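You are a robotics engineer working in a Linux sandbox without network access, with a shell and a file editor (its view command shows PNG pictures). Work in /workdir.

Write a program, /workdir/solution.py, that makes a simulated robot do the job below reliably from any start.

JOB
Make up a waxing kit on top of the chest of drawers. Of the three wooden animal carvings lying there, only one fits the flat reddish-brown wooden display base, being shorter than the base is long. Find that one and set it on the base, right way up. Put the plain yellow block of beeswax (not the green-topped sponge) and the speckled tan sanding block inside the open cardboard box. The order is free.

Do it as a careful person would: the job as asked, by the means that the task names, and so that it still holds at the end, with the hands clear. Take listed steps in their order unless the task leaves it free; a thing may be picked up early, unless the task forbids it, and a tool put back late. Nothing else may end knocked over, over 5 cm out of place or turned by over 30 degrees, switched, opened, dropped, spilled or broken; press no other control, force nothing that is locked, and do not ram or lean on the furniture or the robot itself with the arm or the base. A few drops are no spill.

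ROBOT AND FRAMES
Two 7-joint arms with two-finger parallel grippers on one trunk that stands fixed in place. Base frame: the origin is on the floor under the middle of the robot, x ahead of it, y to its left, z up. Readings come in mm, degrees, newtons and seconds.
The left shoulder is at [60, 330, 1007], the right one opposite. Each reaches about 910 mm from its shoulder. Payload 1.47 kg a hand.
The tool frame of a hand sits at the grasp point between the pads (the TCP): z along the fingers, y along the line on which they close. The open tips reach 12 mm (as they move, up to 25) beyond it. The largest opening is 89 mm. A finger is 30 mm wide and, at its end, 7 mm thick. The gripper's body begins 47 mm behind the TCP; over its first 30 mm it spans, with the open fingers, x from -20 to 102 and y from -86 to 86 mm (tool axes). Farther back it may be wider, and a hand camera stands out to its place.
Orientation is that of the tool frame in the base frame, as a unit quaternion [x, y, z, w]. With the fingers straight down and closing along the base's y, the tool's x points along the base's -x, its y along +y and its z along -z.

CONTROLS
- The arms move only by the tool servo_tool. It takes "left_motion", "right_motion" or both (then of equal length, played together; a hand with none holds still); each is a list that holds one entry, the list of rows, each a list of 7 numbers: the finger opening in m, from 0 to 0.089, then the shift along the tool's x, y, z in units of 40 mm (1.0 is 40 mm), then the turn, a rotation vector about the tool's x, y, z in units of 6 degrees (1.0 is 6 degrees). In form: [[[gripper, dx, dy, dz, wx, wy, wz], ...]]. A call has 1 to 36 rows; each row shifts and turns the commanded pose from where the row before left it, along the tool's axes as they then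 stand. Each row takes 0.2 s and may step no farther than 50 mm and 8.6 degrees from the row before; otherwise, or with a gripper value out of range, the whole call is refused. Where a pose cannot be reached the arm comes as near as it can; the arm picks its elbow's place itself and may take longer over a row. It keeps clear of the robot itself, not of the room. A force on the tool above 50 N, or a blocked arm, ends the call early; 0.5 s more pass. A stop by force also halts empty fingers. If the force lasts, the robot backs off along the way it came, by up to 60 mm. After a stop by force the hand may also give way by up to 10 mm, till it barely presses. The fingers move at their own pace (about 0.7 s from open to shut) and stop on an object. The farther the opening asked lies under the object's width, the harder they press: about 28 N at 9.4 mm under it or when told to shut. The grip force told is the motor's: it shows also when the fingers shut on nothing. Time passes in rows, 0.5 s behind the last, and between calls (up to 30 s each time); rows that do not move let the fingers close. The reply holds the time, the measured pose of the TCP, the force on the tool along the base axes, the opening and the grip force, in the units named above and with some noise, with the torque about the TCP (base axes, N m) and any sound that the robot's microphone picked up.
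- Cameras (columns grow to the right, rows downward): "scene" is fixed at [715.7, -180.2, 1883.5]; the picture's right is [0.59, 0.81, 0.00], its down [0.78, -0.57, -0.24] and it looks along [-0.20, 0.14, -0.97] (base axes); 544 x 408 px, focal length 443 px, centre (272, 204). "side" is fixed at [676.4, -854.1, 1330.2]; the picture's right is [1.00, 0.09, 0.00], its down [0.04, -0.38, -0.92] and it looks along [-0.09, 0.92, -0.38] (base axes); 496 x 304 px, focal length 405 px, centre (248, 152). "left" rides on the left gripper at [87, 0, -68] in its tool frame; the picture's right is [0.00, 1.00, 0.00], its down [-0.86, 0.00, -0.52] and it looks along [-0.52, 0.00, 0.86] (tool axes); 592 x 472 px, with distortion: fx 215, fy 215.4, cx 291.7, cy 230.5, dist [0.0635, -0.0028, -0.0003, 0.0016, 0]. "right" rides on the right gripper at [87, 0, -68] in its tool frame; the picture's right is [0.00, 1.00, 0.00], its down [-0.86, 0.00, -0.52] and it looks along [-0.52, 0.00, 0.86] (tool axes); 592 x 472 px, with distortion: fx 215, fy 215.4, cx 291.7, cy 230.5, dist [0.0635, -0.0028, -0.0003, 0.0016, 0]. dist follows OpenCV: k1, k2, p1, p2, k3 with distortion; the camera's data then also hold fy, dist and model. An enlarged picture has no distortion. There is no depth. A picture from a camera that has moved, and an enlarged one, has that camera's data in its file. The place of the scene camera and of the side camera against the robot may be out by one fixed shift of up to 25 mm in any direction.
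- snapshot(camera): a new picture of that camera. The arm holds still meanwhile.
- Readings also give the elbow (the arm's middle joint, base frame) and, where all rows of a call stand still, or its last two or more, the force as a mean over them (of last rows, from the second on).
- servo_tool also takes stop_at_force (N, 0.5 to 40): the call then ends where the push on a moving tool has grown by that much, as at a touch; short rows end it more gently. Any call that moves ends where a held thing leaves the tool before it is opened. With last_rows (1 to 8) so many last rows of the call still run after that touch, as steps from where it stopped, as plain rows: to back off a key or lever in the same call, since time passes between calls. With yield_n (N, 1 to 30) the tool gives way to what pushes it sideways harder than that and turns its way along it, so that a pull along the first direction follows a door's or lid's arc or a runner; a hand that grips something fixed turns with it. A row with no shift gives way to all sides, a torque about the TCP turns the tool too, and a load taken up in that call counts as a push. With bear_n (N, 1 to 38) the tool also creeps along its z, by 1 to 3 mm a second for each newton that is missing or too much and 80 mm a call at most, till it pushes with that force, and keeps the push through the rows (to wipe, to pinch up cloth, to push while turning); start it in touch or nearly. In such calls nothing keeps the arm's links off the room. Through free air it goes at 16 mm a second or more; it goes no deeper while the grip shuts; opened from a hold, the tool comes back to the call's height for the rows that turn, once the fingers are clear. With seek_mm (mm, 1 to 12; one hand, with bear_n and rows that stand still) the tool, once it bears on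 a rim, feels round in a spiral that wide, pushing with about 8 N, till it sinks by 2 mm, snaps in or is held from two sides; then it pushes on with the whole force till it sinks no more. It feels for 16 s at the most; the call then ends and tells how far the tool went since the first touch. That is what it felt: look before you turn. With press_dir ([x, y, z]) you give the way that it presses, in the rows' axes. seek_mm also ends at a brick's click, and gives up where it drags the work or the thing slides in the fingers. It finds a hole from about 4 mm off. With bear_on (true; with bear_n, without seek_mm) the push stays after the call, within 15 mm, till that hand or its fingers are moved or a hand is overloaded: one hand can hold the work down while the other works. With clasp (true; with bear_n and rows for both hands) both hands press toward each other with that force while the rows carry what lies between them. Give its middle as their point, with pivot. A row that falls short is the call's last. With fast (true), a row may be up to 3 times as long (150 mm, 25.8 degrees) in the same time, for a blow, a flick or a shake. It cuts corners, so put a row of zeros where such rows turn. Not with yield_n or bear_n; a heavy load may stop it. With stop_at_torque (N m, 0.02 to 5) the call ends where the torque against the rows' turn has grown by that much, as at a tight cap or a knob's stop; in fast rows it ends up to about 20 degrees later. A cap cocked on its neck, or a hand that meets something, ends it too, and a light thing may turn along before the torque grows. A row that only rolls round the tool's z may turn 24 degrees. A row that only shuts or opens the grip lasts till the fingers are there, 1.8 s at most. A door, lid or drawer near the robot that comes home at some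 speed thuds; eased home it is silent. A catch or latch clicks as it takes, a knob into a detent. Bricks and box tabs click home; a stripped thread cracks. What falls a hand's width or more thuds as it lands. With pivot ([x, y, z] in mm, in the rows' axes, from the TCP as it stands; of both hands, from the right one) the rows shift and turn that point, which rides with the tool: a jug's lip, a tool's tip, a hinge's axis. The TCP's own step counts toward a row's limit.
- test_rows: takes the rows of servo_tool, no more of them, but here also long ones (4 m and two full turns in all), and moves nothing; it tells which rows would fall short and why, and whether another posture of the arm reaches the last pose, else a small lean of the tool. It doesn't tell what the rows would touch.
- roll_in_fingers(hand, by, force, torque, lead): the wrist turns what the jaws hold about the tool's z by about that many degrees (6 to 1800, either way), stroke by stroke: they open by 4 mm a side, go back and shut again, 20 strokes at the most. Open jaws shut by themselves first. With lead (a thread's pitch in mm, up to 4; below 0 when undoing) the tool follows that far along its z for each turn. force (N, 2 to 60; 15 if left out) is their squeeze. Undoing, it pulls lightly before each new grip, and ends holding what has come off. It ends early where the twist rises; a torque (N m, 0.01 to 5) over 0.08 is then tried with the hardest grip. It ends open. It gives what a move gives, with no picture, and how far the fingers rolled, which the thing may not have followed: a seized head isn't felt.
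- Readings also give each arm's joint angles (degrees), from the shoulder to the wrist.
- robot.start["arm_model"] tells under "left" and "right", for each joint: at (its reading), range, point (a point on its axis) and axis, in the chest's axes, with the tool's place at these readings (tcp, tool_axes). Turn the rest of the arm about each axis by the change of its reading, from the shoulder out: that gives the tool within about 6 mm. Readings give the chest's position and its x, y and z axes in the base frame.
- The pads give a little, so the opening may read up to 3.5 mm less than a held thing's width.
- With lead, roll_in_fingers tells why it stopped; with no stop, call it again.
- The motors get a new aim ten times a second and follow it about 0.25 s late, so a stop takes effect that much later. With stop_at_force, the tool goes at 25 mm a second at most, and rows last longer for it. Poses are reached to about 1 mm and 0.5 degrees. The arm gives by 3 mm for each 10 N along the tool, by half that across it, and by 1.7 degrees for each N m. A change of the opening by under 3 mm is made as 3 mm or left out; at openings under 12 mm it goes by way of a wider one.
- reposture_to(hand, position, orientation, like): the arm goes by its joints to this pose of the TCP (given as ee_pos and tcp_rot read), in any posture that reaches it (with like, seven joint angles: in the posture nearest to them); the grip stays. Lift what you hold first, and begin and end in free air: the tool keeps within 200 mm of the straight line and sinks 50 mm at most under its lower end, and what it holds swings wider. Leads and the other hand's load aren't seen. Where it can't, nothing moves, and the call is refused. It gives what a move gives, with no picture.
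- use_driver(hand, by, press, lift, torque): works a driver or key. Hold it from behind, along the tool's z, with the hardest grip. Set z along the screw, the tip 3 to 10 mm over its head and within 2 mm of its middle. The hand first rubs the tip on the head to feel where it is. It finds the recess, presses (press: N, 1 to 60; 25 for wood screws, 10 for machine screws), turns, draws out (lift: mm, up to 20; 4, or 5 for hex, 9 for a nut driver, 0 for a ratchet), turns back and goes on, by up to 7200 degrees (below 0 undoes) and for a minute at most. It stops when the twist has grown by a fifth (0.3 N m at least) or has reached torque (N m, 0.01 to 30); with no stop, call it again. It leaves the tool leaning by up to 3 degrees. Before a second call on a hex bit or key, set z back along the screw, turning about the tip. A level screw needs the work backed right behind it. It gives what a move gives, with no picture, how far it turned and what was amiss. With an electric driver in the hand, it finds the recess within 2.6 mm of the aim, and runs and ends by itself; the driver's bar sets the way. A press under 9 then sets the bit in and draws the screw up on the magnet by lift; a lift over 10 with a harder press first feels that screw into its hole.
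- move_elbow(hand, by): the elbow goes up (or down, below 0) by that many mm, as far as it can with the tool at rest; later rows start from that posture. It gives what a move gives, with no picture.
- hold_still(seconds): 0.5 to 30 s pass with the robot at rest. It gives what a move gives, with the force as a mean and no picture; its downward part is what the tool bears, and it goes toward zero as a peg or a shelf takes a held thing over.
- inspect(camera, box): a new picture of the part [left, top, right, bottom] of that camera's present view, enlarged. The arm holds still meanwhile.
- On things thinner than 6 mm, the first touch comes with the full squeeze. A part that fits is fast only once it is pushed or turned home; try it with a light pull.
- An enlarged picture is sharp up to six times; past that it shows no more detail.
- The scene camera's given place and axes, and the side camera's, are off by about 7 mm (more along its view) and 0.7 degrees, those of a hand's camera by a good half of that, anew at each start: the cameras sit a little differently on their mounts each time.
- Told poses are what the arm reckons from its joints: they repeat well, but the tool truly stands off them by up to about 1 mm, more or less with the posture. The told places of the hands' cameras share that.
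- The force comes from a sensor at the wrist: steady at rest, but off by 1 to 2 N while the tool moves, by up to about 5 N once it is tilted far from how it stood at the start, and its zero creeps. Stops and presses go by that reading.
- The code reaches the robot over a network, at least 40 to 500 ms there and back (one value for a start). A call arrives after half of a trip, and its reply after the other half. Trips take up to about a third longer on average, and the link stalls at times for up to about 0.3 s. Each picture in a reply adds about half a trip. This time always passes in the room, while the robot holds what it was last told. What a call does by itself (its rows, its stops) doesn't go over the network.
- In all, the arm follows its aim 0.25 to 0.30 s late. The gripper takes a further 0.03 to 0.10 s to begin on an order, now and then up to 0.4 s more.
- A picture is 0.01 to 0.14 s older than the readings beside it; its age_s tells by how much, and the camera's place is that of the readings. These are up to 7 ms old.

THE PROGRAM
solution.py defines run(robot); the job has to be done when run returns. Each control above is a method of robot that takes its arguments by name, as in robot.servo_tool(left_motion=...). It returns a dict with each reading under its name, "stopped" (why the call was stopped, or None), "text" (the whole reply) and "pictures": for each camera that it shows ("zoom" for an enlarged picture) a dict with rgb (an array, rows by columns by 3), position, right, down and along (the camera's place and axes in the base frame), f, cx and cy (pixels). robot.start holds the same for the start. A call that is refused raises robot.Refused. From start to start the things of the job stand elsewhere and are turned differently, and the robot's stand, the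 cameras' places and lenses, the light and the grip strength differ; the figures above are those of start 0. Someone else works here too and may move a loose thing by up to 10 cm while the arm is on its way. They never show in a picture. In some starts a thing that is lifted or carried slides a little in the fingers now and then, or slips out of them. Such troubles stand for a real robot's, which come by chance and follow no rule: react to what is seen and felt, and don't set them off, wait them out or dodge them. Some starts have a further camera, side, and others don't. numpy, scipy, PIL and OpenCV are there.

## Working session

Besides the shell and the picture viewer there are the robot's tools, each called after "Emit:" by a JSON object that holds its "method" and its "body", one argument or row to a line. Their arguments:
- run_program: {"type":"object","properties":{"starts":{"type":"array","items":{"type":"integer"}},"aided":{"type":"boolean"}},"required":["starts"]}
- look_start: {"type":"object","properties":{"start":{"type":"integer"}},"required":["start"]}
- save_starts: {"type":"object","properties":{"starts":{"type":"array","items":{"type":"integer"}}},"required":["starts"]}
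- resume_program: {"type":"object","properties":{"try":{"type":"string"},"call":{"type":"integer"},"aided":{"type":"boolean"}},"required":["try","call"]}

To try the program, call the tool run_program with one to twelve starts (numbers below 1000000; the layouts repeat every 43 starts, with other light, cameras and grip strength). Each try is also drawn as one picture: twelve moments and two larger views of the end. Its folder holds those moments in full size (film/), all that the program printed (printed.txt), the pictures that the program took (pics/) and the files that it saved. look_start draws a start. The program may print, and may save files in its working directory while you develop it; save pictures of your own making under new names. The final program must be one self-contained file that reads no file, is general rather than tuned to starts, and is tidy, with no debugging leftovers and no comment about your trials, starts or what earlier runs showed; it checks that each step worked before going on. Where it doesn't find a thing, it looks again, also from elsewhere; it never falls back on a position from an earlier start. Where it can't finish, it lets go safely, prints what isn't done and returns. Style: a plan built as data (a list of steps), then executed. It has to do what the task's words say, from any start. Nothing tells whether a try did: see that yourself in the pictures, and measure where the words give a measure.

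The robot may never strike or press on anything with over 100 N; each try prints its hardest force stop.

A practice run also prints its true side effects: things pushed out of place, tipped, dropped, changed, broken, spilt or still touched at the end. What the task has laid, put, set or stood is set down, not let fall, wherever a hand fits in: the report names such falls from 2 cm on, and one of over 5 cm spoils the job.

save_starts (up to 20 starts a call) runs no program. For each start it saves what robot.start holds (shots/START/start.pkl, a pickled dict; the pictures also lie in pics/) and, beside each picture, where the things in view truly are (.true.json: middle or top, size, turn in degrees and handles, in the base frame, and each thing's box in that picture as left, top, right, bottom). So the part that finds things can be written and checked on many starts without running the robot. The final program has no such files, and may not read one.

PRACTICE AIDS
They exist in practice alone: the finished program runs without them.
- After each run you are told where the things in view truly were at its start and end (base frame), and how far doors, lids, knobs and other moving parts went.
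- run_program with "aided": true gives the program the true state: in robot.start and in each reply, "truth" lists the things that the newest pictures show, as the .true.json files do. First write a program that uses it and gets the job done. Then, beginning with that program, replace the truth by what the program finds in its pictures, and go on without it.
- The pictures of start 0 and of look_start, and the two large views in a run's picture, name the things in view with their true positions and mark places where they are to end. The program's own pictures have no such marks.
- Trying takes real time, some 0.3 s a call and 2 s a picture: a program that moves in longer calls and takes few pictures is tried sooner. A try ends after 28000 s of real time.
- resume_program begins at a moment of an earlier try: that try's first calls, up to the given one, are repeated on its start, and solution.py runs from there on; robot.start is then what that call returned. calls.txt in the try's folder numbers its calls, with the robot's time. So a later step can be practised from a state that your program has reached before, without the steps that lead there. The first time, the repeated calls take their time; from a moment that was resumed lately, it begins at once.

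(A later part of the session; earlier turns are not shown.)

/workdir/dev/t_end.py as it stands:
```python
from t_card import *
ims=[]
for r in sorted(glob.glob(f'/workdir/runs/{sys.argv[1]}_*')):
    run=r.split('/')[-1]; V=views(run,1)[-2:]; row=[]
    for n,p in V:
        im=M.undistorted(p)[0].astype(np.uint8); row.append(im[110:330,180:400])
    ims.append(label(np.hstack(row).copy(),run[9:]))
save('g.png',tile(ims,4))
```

View /workdir/view/g049.png

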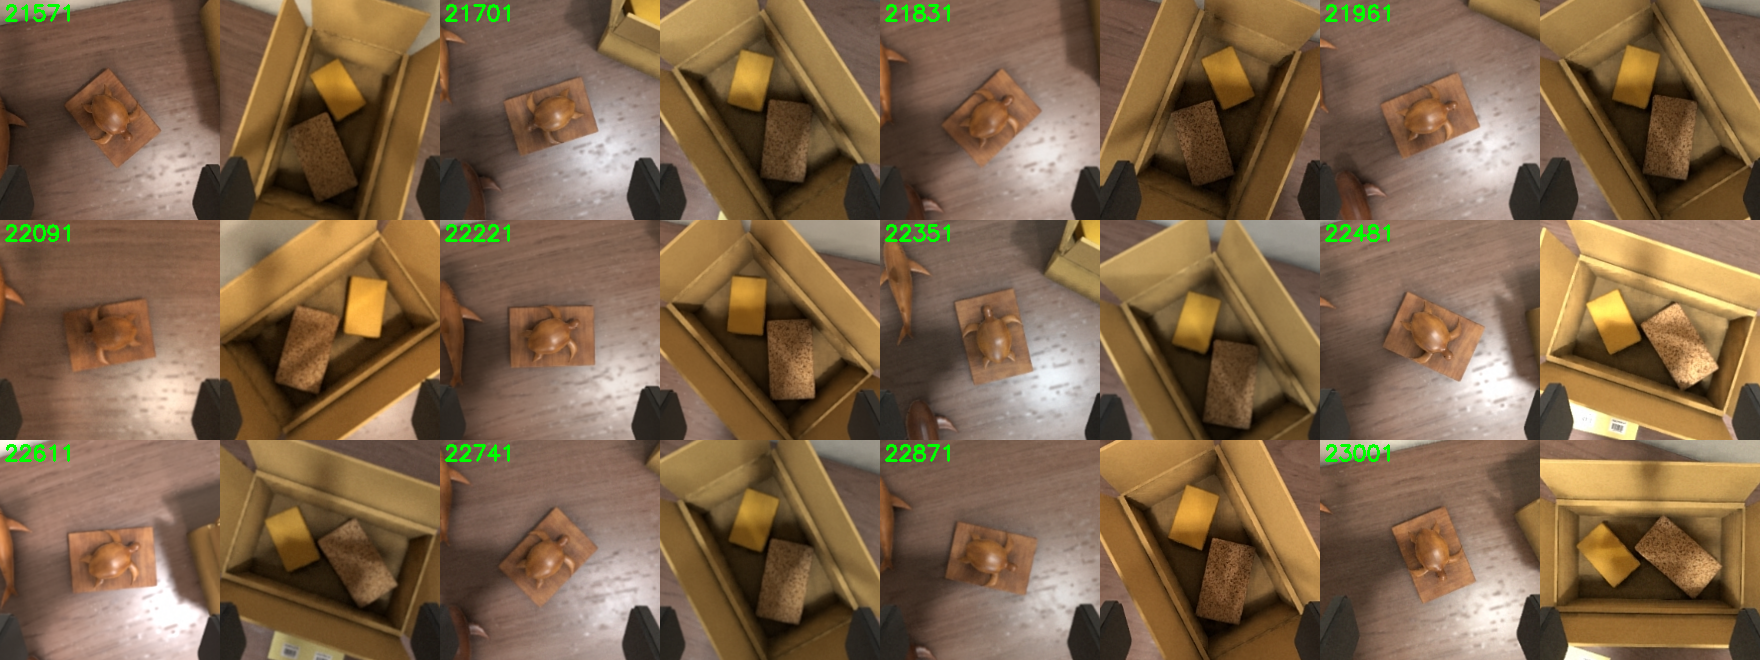

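View /workdir/view/g050.png

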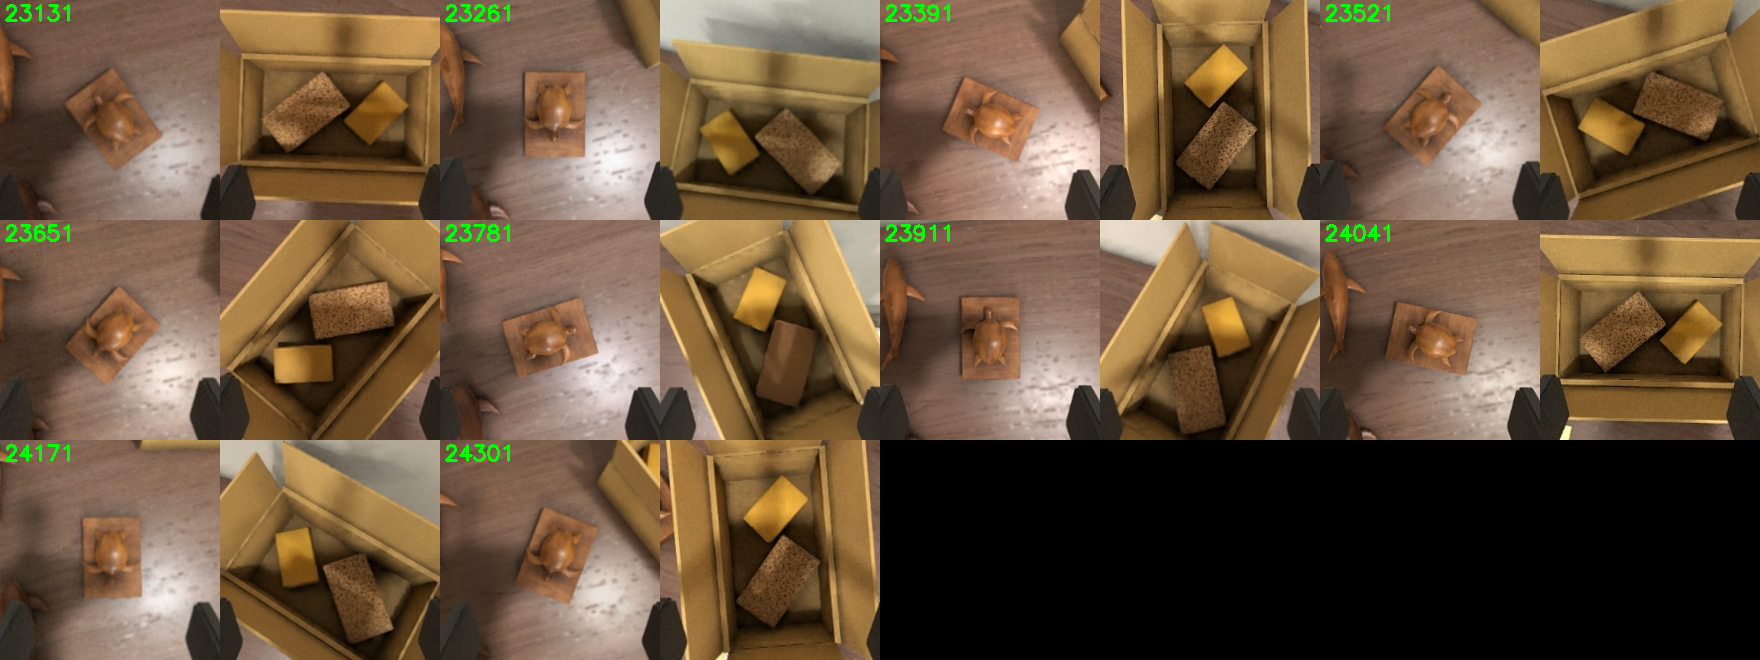

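Emit:
{"method": "run_program", "body": {
  "starts": [24431,24561,24691,24821,24951,25081,25211,25341,25471]
}}

```text
start 24431: the program ran to its end; ended at 297 s after 141 calls; force stops 0; side effects: sanding block was let fall 3 cm into its place; picture: runs/051_start24431/film.png
truly, at the start (base frame, mm): wooden turtle carving middle [545.0, 48.0, 872.0], turned -104.0 degrees; sanded display base middle [727.0, 162.0, 870.0], turned -21.0 degrees; beeswax block middle [526.0, -333.0, 872.0], turned 108.0 degrees; small mailer box top [802.0, -55.0, 863.0], turned 30.0 degrees; sanding block middle [547.0, -185.0, 875.0], turned -10.0 degrees; turtle price label middle [572.0, -46.0, 861.0], turned -90.0 degrees; whale price label middle [604.0, -46.0, 861.0], turned -90.0 degrees; pasteboard of price labels middle [588.0, -71.0, 861.0], turned 0.0 degrees; dolphin price label middle [572.0, -96.0, 861.0], turned -90.0 degrees; shark price label middle [604.0, -96.0, 861.0], turned -90.0 degrees; small mailer box first short flap middle [703.0, -113.0, 969.0], turned to 98.0 degrees (shut 0.0, open 110.0); small mailer box back long flap middle [766.0, 6.0, 973.0], turned to 100.0 degrees (shut 0.0, open 110.0)
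truly, at the end (base frame, mm): wooden turtle carving middle [726.0, 159.0, 892.0], turned 68.0 degrees; sanded display base middle [727.0, 162.0, 870.0], turned -21.0 degrees; beeswax block middle [856.0, -33.0, 876.0], turned 163.0 degrees; small mailer box top [801.0, -56.0, 863.0], turned 30.0 degrees; sanding block middle [768.0, -81.0, 879.0], turned -5.0 degrees
truly, parts that move: small mailer box first short flap turns from 0 (shut) to 110 (open) degrees: 98 at the start, 98 to 98.1 on the way, 98.1 at the end; small mailer box back long flap turns from 0 (shut) to 110 (open) degrees: 100 at the start, 100 to 101.6 on the way, 101.2 at the end; small mailer box front long flap turns from 0 (shut) to 110 (open) degrees: 104 at the start, 103.9 to 104 on the way, 104 at the end; small mailer box second short flap turns from 0 (shut) to 110 (open) degrees: 102 at the start, 102 to 102.1 on the way, 102.1 at the end; top chest drawer slides from 0 (shut) to 393 (open) mm: 0 at the start, 0 to 0 on the way, 0 at the end
Trying to put the sanding block in the box: the sanding block slipped out of the fingers.
Not done: set down the sanding block, which slipped and lies where it fell.

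start 24561: the program ran to its end; ended at 350 s after 193 calls; force stops 0; side effects: none; picture: runs/051_start24561/film.png
truly, at the start (base frame, mm): wooden turtle carving middle [642.0, 125.0, 872.0], turned 60.0 degrees; sanded display base middle [785.0, 172.0, 870.0], turned 79.0 degrees; beeswax block middle [712.0, -102.0, 872.0], turned -169.0 degrees; small mailer box top [878.0, -67.0, 863.0], turned 119.0 degrees; sanding block middle [594.0, -257.0, 875.0], turned -121.0 degrees; dolphin price label middle [622.0, -33.0, 861.0], turned -90.0 degrees; turtle price label middle [622.0, 17.0, 861.0], turned -90.0 degrees; pasteboard of price labels middle [638.0, -8.0, 861.0], turned 0.0 degrees; shark price label middle [654.0, -33.0, 861.0], turned -90.0 degrees; whale price label middle [654.0, 17.0, 861.0], turned -90.0 degrees
truly, at the end (base frame, mm): wooden turtle carving middle [783.0, 173.0, 892.0], turned -15.0 degrees; sanded display base middle [785.0, 172.0, 870.0], turned 79.0 degrees; beeswax block middle [909.0, -113.0, 876.0], turned 165.0 degrees; small mailer box top [877.0, -66.0, 863.0], turned 118.0 degrees; sanding block middle [861.0, -30.0, 879.0], turned 158.0 degrees
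truly, parts that move: small mailer box second short flap turns from 0 (shut) to 110 (open) degrees: 102 at the start, 100.8 to 102 on the way, 101.1 at the end; small mailer box back long flap turns from 0 (shut) to 110 (open) degrees: 100 at the start, 99.8 to 101.9 on the way, 99.8 at the end; small mailer box first short flap turns from 0 (shut) to 110 (open) degrees: 98 at the start, 97.9 to 100.3 on the way, 100.3 at the end; small mailer box front long flap turns from 0 (shut) to 110 (open) degrees: 104 at the start, 104 to 104.8 on the way, 104.7 at the end; top chest drawer slides from 0 (shut) to 393 (open) mm: 0 at the start, 0 to 0 on the way, 0 at the end; second chest drawer slides from 0 (shut) to 393 (open) mm: 0 at the start, 0 to 0 on the way, 0 at the end
Trying to put the sanding block in the box: the sanding block is not where it was.
Trying to put the beeswax in the box: the beeswax slipped out of the fingers.
The waxing kit is made up.

start 24691: the program ran to its end; ended at 364 s after 186 calls; force stops 0; side effects: none; picture: runs/051_start24691/film.png
truly, at the start (base frame, mm): wooden turtle carving middle [637.0, 81.0, 872.0], turned -148.0 degrees; sanded display base middle [793.0, 81.0, 870.0], turned 125.0 degrees; beeswax block middle [814.0, -304.0, 872.0], turned 99.0 degrees; small mailer box top [849.0, -124.0, 863.0], turned -78.0 degrees; sanding block middle [651.0, -365.0, 875.0], turned 180.0 degrees
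truly, at the end (base frame, mm): wooden turtle carving middle [796.0, 82.0, 892.0], turned -153.0 degrees; sanded display base middle [793.0, 82.0, 870.0], turned 125.0 degrees; beeswax block middle [840.0, -64.0, 876.0], turned 55.0 degrees; small mailer box top [849.0, -124.0, 863.0], turned -78.0 degrees; sanding block middle [858.0, -162.0, 879.0], turned -118.0 degrees
truly, parts that move: small mailer box front long flap turns from 0 (shut) to 110 (open) degrees: 104 at the start, 104 to 104.1 on the way, 104.1 at the end; small mailer box first short flap turns from 0 (shut) to 110 (open) degrees: 98 at the start, 98 to 99.6 on the way, 99.6 at the end; small mailer box back long flap turns from 0 (shut) to 110 (open) degrees: 100 at the start, 100 to 100.6 on the way, 100.6 at the end; small mailer box second short flap turns from 0 (shut) to 110 (open) degrees: 102 at the start, 100.6 to 102 on the way, 101 at the end; top chest drawer slides from 0 (shut) to 393 (open) mm: 0 at the start, 0 to 0 on the way, 0 at the end
Trying to set the carving that fits on the display base: the fingers closed to 0 mm on the short carving.
The waxing kit is made up.

start 24821: the program ran to its end; ended at 388 s after 213 calls; force stops 0; side effects: none; picture: runs/051_start24821/film.png
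truly, at the start (base frame, mm): wooden turtle carving middle [784.0, 2.0, 872.0], turned 93.0 degrees; sanded display base middle [780.0, 179.0, 870.0], turned 0.0 degrees; beeswax block middle [695.0, -174.0, 872.0], turned 172.0 degrees; small mailer box top [942.0, 124.0, 863.0], turned 103.0 degrees; sanding block middle [876.0, -303.0, 875.0], turned 171.0 degrees; dolphin price label middle [622.0, -86.0, 861.0], turned -90.0 degrees; turtle price label middle [622.0, -36.0, 861.0], turned -90.0 degrees; pasteboard of price labels middle [638.0, -61.0, 861.0], turned 0.0 degrees; shark price label middle [654.0, -86.0, 861.0], turned -90.0 degrees
truly, at the end (base frame, mm): wooden turtle carving middle [781.0, 173.0, 892.0], turned 89.0 degrees; sanded display base middle [780.0, 179.0, 870.0], turned 0.0 degrees; beeswax block middle [934.0, 181.0, 876.0], turned -125.0 degrees; small mailer box top [941.0, 123.0, 863.0], turned 102.0 degrees; sanding block middle [950.0, 83.0, 879.0], turned -117.0 degrees
truly, parts that move: small mailer box back long flap turns from 0 (shut) to 110 (open) degrees: 100 at the start, 100 to 100.2 on the way, 100.2 at the end; small mailer box second short flap turns from 0 (shut) to 110 (open) degrees: 102 at the start, 100.7 to 102 on the way, 100.9 at the end; small mailer box first short flap turns from 0 (shut) to 110 (open) degrees: 98 at the start, 98 to 101.1 on the way, 100.9 at the end; small mailer box front long flap turns from 0 (shut) to 110 (open) degrees: 104 at the start, 104 to 104.2 on the way, 104.2 at the end
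Trying to put the sanding block in the box: the sanding block is not where it was.
The waxing kit is made up.

start 24951: the program ran to its end; ended at 300 s after 171 calls; force stops 0; side effects: none; picture: runs/051_start24951/film.png
truly, at the start (base frame, mm): wooden turtle carving middle [552.0, 157.0, 872.0], turned 143.0 degrees; sanded display base middle [704.0, 170.0, 870.0], turned 151.0 degrees; beeswax block middle [592.0, -319.0, 872.0], turned 158.0 degrees; small mailer box top [777.0, -57.0, 863.0], turned 66.0 degrees; sanding block middle [806.0, -372.0, 875.0], turned -133.0 degrees; turtle price label middle [572.0, 11.0, 861.0], turned -90.0 degrees; whale price label middle [604.0, 11.0, 861.0], turned -90.0 degrees; pasteboard of price labels middle [588.0, -14.0, 861.0], turned 0.0 degrees; dolphin price label middle [572.0, -39.0, 861.0], turned -90.0 degrees; small mailer box back long flap middle [713.0, -28.0, 973.0], turned to 100.0 degrees (shut 0.0, open 110.0); shark price label middle [604.0, -39.0, 861.0], turned -90.0 degrees
truly, at the end (base frame, mm): wooden turtle carving middle [705.0, 171.0, 892.0], turned -114.0 degrees; sanded display base middle [704.0, 170.0, 870.0], turned 151.0 degrees; beeswax block middle [801.0, -4.0, 876.0], turned -162.0 degrees; small mailer box top [775.0, -57.0, 863.0], turned 65.0 degrees; sanding block middle [758.0, -94.0, 879.0], turned -155.0 degrees
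truly, parts that move: small mailer box back long flap turns from 0 (shut) to 110 (open) degrees: 100 at the start, 100 to 101.3 on the way, 101.3 at the end; small mailer box first short flap turns from 0 (shut) to 110 (open) degrees: 98 at the start, 98 to 98 on the way, 98 at the end; small mailer box second short flap turns from 0 (shut) to 110 (open) degrees: 102 at the start, 102 to 109.4 on the way, 109.4 at the end; small mailer box front long flap turns from 0 (shut) to 110 (open) degrees: 104 at the start, 104 to 104.1 on the way, 104.1 at the end; top chest drawer slides from 0 (shut) to 393 (open) mm: 0 at the start, 0 to 0 on the way, 0 at the end
Trying to put the sanding block in the box: the sanding block slipped out of the fingers.
The waxing kit is made up.

start 25081: the program ran to its end; ended at 357 s after 174 calls; force stops 0; side effects: none; picture: runs/051_start25081/film.png
truly, at the start (base frame, mm): wooden turtle carving middle [566.0, 101.0, 872.0], turned 65.0 degrees; sanded display base middle [782.0, 115.0, 870.0], turned 69.0 degrees; beeswax block middle [629.0, -246.0, 872.0], turned 4.0 degrees; small mailer box top [858.0, -165.0, 863.0], turned -179.0 degrees; sanding block middle [800.0, -376.0, 875.0], turned -28.0 degrees; dolphin price label middle [572.0, -161.0, 861.0], turned -90.0 degrees; turtle price label middle [572.0, -111.0, 861.0], turned -90.0 degrees; pasteboard of price labels middle [588.0, -136.0, 861.0], turned 0.0 degrees; shark price label middle [604.0, -161.0, 861.0], turned -90.0 degrees; whale price label middle [604.0, -111.0, 861.0], turned -90.0 degrees
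truly, at the end (base frame, mm): wooden turtle carving middle [780.0, 116.0, 892.0], turned -21.0 degrees; sanded display base middle [782.0, 115.0, 870.0], turned 69.0 degrees; beeswax block middle [914.0, -157.0, 876.0], turned 49.0 degrees; small mailer box top [855.0, -165.0, 863.0], turned -179.0 degrees; sanding block middle [816.0, -163.0, 879.0], turned -139.0 degrees
truly, parts that move: small mailer box second short flap turns from 0 (shut) to 110 (open) degrees: 102 at the start, 102 to 102.1 on the way, 102.1 at the end; small mailer box front long flap turns from 0 (shut) to 110 (open) degrees: 104 at the start, 104 to 104.9 on the way, 104.9 at the end; small mailer box back long flap turns from 0 (shut) to 110 (open) degrees: 100 at the start, 99.1 to 101.9 on the way, 99.1 at the end; top chest drawer slides from 0 (shut) to 393 (open) mm: 0 at the start, 0 to 0 on the way, 0 at the end; small mailer box first short flap turns from 0 (shut) to 110 (open) degrees: 98 at the start, 98 to 100.4 on the way, 100.4 at the end
Trying to put the sanding block in the box: the sanding block slipped out of the fingers.
The waxing kit is made up.

start 25211: the program ran to its end; ended at 297 s after 158 calls; force stops 0; side effects: none; picture: runs/051_start25211/film.png
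truly, at the start (base frame, mm): wooden turtle carving middle [588.0, 123.0, 872.0], turned -153.0 degrees; sanded display base middle [745.0, 137.0, 870.0], turned 57.0 degrees; beeswax block middle [574.0, -236.0, 872.0], turned 41.0 degrees; small mailer box top [819.0, -85.0, 863.0], turned -22.0 degrees; sanding block middle [751.0, -368.0, 875.0], turned 80.0 degrees; dolphin price label middle [572.0, -103.0, 861.0], turned -90.0 degrees; turtle price label middle [572.0, -53.0, 861.0], turned -90.0 degrees; pasteboard of price labels middle [588.0, -78.0, 861.0], turned 0.0 degrees; shark price label middle [604.0, -103.0, 861.0], turned -90.0 degrees; whale price label middle [604.0, -53.0, 861.0], turned -90.0 degrees; small mailer box first short flap middle [713.0, -42.0, 969.0], turned to 98.0 degrees (shut 0.0, open 110.0)
truly, at the end (base frame, mm): wooden turtle carving middle [748.0, 136.0, 892.0], turned 147.0 degrees; sanded display base middle [745.0, 137.0, 870.0], turned 57.0 degrees; beeswax block middle [873.0, -104.0, 876.0], turned 24.0 degrees; small mailer box top [815.0, -85.0, 863.0], turned -23.0 degrees; sanding block middle [780.0, -69.0, 879.0], turned 18.0 degrees
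truly, parts that move: small mailer box first short flap turns from 0 (shut) to 110 (open) degrees: 98 at the start, 98 to 101.2 on the way, 100.8 at the end; small mailer box back long flap turns from 0 (shut) to 110 (open) degrees: 100 at the start, 100 to 100.7 on the way, 100.7 at the end; small mailer box front long flap turns from 0 (shut) to 110 (open) degrees: 104 at the start, 104 to 104.1 on the way, 104.1 at the end; small mailer box second short flap turns from 0 (shut) to 110 (open) degrees: 102 at the start, 102 to 102.8 on the way, 102.8 at the end; top chest drawer slides from 0 (shut) to 393 (open) mm: 0 at the start, 0 to 0 on the way, 0 at the end
Trying to put the beeswax in the box: the fingers closed to 0 mm on the beeswax.
The waxing kit is made up.

start 25341: the program ran to its end; ended at 230 s after 135 calls; force stops 0; side effects: none; picture: runs/051_start25341/film.png
truly, at the start (base frame, mm): wooden turtle carving middle [371.0, 393.0, 872.0], turned 135.0 degrees; sanded display base middle [475.0, 681.0, 870.0], turned -36.0 degrees; beeswax block middle [766.0, 206.0, 872.0], turned 51.0 degrees; small mailer box top [608.0, 502.0, 863.0], turned 72.0 degrees; sanding block middle [732.0, 336.0, 875.0], turned 10.0 degrees; small mailer box back long flap middle [541.0, 523.0, 973.0], turned to 100.0 degrees (shut 0.0, open 110.0); small mailer box first short flap middle [574.0, 393.0, 969.0], turned to 98.0 degrees (shut 0.0, open 110.0); small mailer box front long flap middle [677.0, 480.0, 973.0], turned to 104.0 degrees (shut 0.0, open 110.0); small mailer box second short flap middle [643.0, 613.0, 968.0], turned to 102.0 degrees (shut 0.0, open 110.0); whale price label middle [484.0, 370.0, 861.0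], turned -45.0 degrees; turtle price label middle [462.0, 347.0, 861.0], turned -45.0 degrees; pasteboard of price labels middle [491.0, 341.0, 861.0], turned 45.0 degrees; small mailer box middle [608.0, 502.0, 897.0], turned 72.0 degrees; wooden stock whale carving middle [245.0, 646.0, 879.0], turned 45.0 degrees; shark price label middle [520.0, 334.0, 861.0], turned -45.0 degrees; dolphin price label middle [497.0, 312.0, 861.0], turned -45.0 degrees
truly, at the end (base frame, mm): wooden turtle carving middle [477.0, 684.0, 892.0], turned -122.0 degrees; sanded display base middle [475.0, 681.0, 870.0], turned -36.0 degrees; beeswax block middle [632.0, 557.0, 876.0], turned 25.0 degrees; small mailer box top [608.0, 502.0, 863.0], turned 73.0 degrees; sanding block middle [595.0, 465.0, 879.0], turned 33.0 degrees; small mailer box first short flap middle [574.0, 393.0, 969.0], turned to 98.0 degrees (shut 0.0, open 110.0); turtle price label middle [462.0, 347.0, 861.0], turned -45.0 degrees; small mailer box back long flap middle [541.0, 523.0, 973.0], turned to 100.2 degrees (shut 0.0, open 110.0); pasteboard of price labels middle [491.0, 341.0, 861.0], turned 45.0 degrees; dolphin price label middle [497.0, 312.0, 861.0], turned -45.0 degrees; whale price label middle [484.0, 370.0, 861.0], turned -45.0 degrees; shark price label middle [520.0, 334.0, 861.0], turned -45.0 degrees
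truly, parts that move: small mailer box back long flap turns from 0 (shut) to 110 (open) degrees: 100 at the start, 100 to 100.2 on the way, 100.2 at the end; small mailer box first short flap turns from 0 (shut) to 110 (open) degrees: 98 at the start, 98 to 98 on the way, 98 at the end; small mailer box front long flap turns from 0 (shut) to 110 (open) degrees: 104 at the start, 104 to 104 on the way, 104 at the end; small mailer box second short flap turns from 0 (shut) to 110 (open) degrees: 102 at the start, 102 to 102 on the way, 102 at the end; top chest drawer slides from 0 (shut) to 393 (open) mm: 0 at the start, 0 to 0 on the way, 0 at the end
Trying to put the sanding block in the box: the sanding block is not where it was.
Trying to put the sanding block in the box: the sanding block slipped out of the fingers.
The waxing kit is made up.

start 25471: the program ran to its end; ended at 317 s after 168 calls; force stops 0; side effects: none; picture: runs/051_start25471/film.png
truly, at the start (base frame, mm): wooden turtle carving middle [589.0, 127.0, 872.0], turned 34.0 degrees; sanded display base middle [785.0, 156.0, 870.0], turned -101.0 degrees; beeswax block middle [751.0, -261.0, 872.0], turned -13.0 degrees; small mailer box top [853.0, -83.0, 863.0], turned -151.0 degrees; sanding block middle [646.0, -310.0, 875.0], turned 104.0 degrees; dolphin price label middle [572.0, -89.0, 861.0], turned -90.0 degrees; turtle price label middle [572.0, -39.0, 861.0], turned -90.0 degrees; pasteboard of price labels middle [588.0, -64.0, 861.0], turned 0.0 degrees; shark price label middle [604.0, -89.0, 861.0], turned -90.0 degrees; whale price label middle [604.0, -39.0, 861.0], turned -90.0 degrees; small mailer box second short flap middle [751.0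, -139.0, 968.0], turned to 102.0 degrees (shut 0.0, open 110.0)
truly, at the end (base frame, mm): wooden turtle carving middle [784.0, 157.0, 892.0], turned -11.0 degrees; sanded display base middle [785.0, 156.0, 870.0], turned -101.0 degrees; beeswax block middle [907.0, -61.0, 876.0], turned 161.0 degrees; small mailer box top [853.0, -83.0, 863.0], turned -152.0 degrees; sanding block middle [820.0, -104.0, 879.0], turned 170.0 degrees
truly, parts that move: small mailer box second short flap turns from 0 (shut) to 110 (open) degrees: 102 at the start, 102 to 102.1 on the way, 102.1 at the end; small mailer box front long flap turns from 0 (shut) to 110 (open) degrees: 104 at the start, 100.9 to 104 on the way, 100.9 at the end; small mailer box back long flap turns from 0 (shut) to 110 (open) degrees: 100 at the start, 100 to 100.7 on the way, 100.7 at the end; small mailer box first short flap turns from 0 (shut) to 110 (open) degrees: 98 at the start, 98 to 99.5 on the way, 99.5 at the end; top chest drawer slides from 0 (shut) to 393 (open) mm: 0 at the start, 0 to 0 on the way, 0 at the end
Trying to put the sanding block in the box: the fingers met something on the way to the sanding block.
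The waxing kit is made up.
```

```bash
cd /workdir/dev; python t_end.py 051; cat /workdir/runs/051_start24431/printed.txt; tail -40 /workdir/runs/051_start24431/calls.txt | cut -c1-220
```

```text
Trying to put the sanding block in the box: the sanding block slipped out of the fingers.
Not done: set down the sanding block, which slipped and lies where it fell.
102 215.8 s servo_tool
103 217.2 s hold_still
104 217.5 s snapshot
105 219.6 s servo_tool
106 224.6 s servo_tool
107 227.0 s servo_tool
108 228.9 s servo_tool
109 231.1 s servo_tool
110 232.3 s servo_tool
111 235.2 s servo_tool
112 236.9 s servo_tool
113 238.3 s servo_tool
114 240.2 s reposture_to
115 241.5 s hold_still
116 241.8 s snapshot
117 244.1 s reposture_to
118 245.4 s hold_still
119 245.7 s snapshot
120 251.4 s servo_tool
121 252.8 s hold_still
122 253.1 s snapshot
123 257.9 s servo_tool
124 259.4 s servo_tool
125 268.3 s servo_tool
126 269.5 s servo_tool
127 271.6 s servo_tool
128 272.8 s servo_tool
129 274.4 s servo_tool
130 275.8 s reposture_to
131 277.1 s hold_still
132 277.4 s snapshot
133 281.2 s reposture_to
134 283.4 s reposture_to
135 284.7 s hold_still
136 285.0 s snapshot
137 288.4 s reposture_to
138 291.6 s reposture_to
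139 292.9 s hold_still
140 293.2 s snapshot
141 297.1 s reposture_to
```

View /workdir/view/g.png

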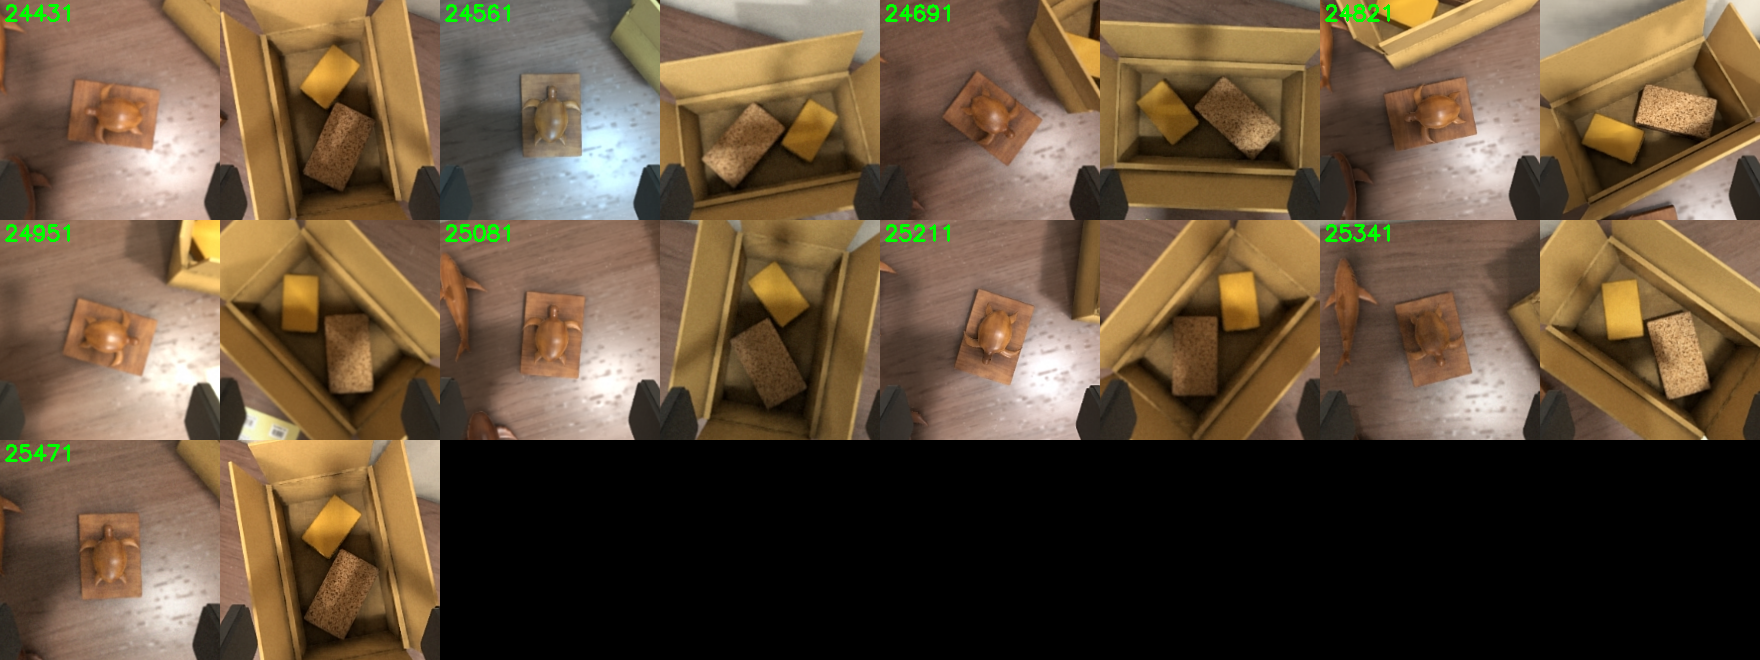

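View /workdir/runs/051_start24431/film.png

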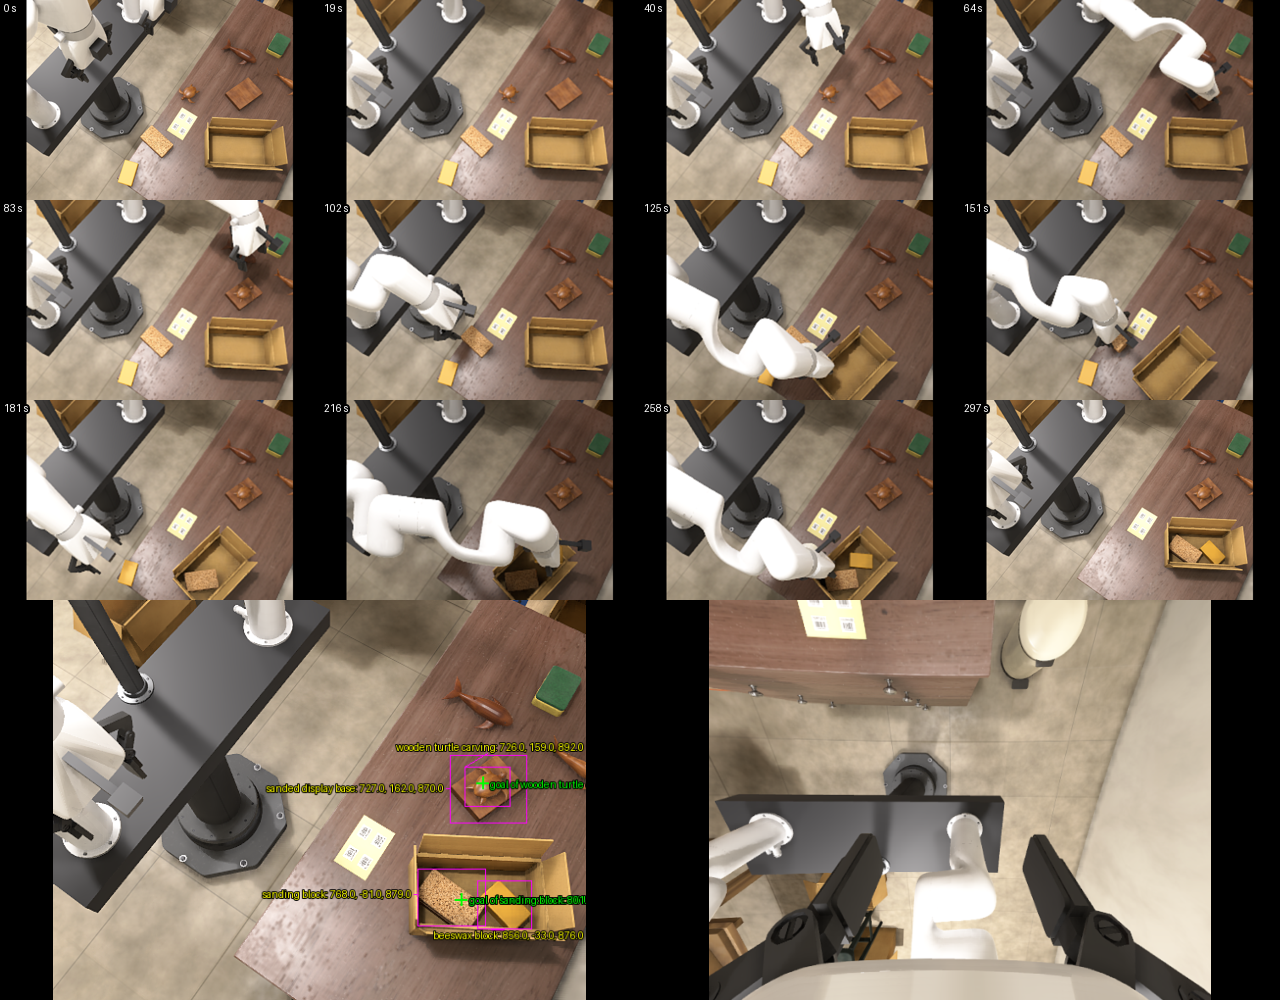

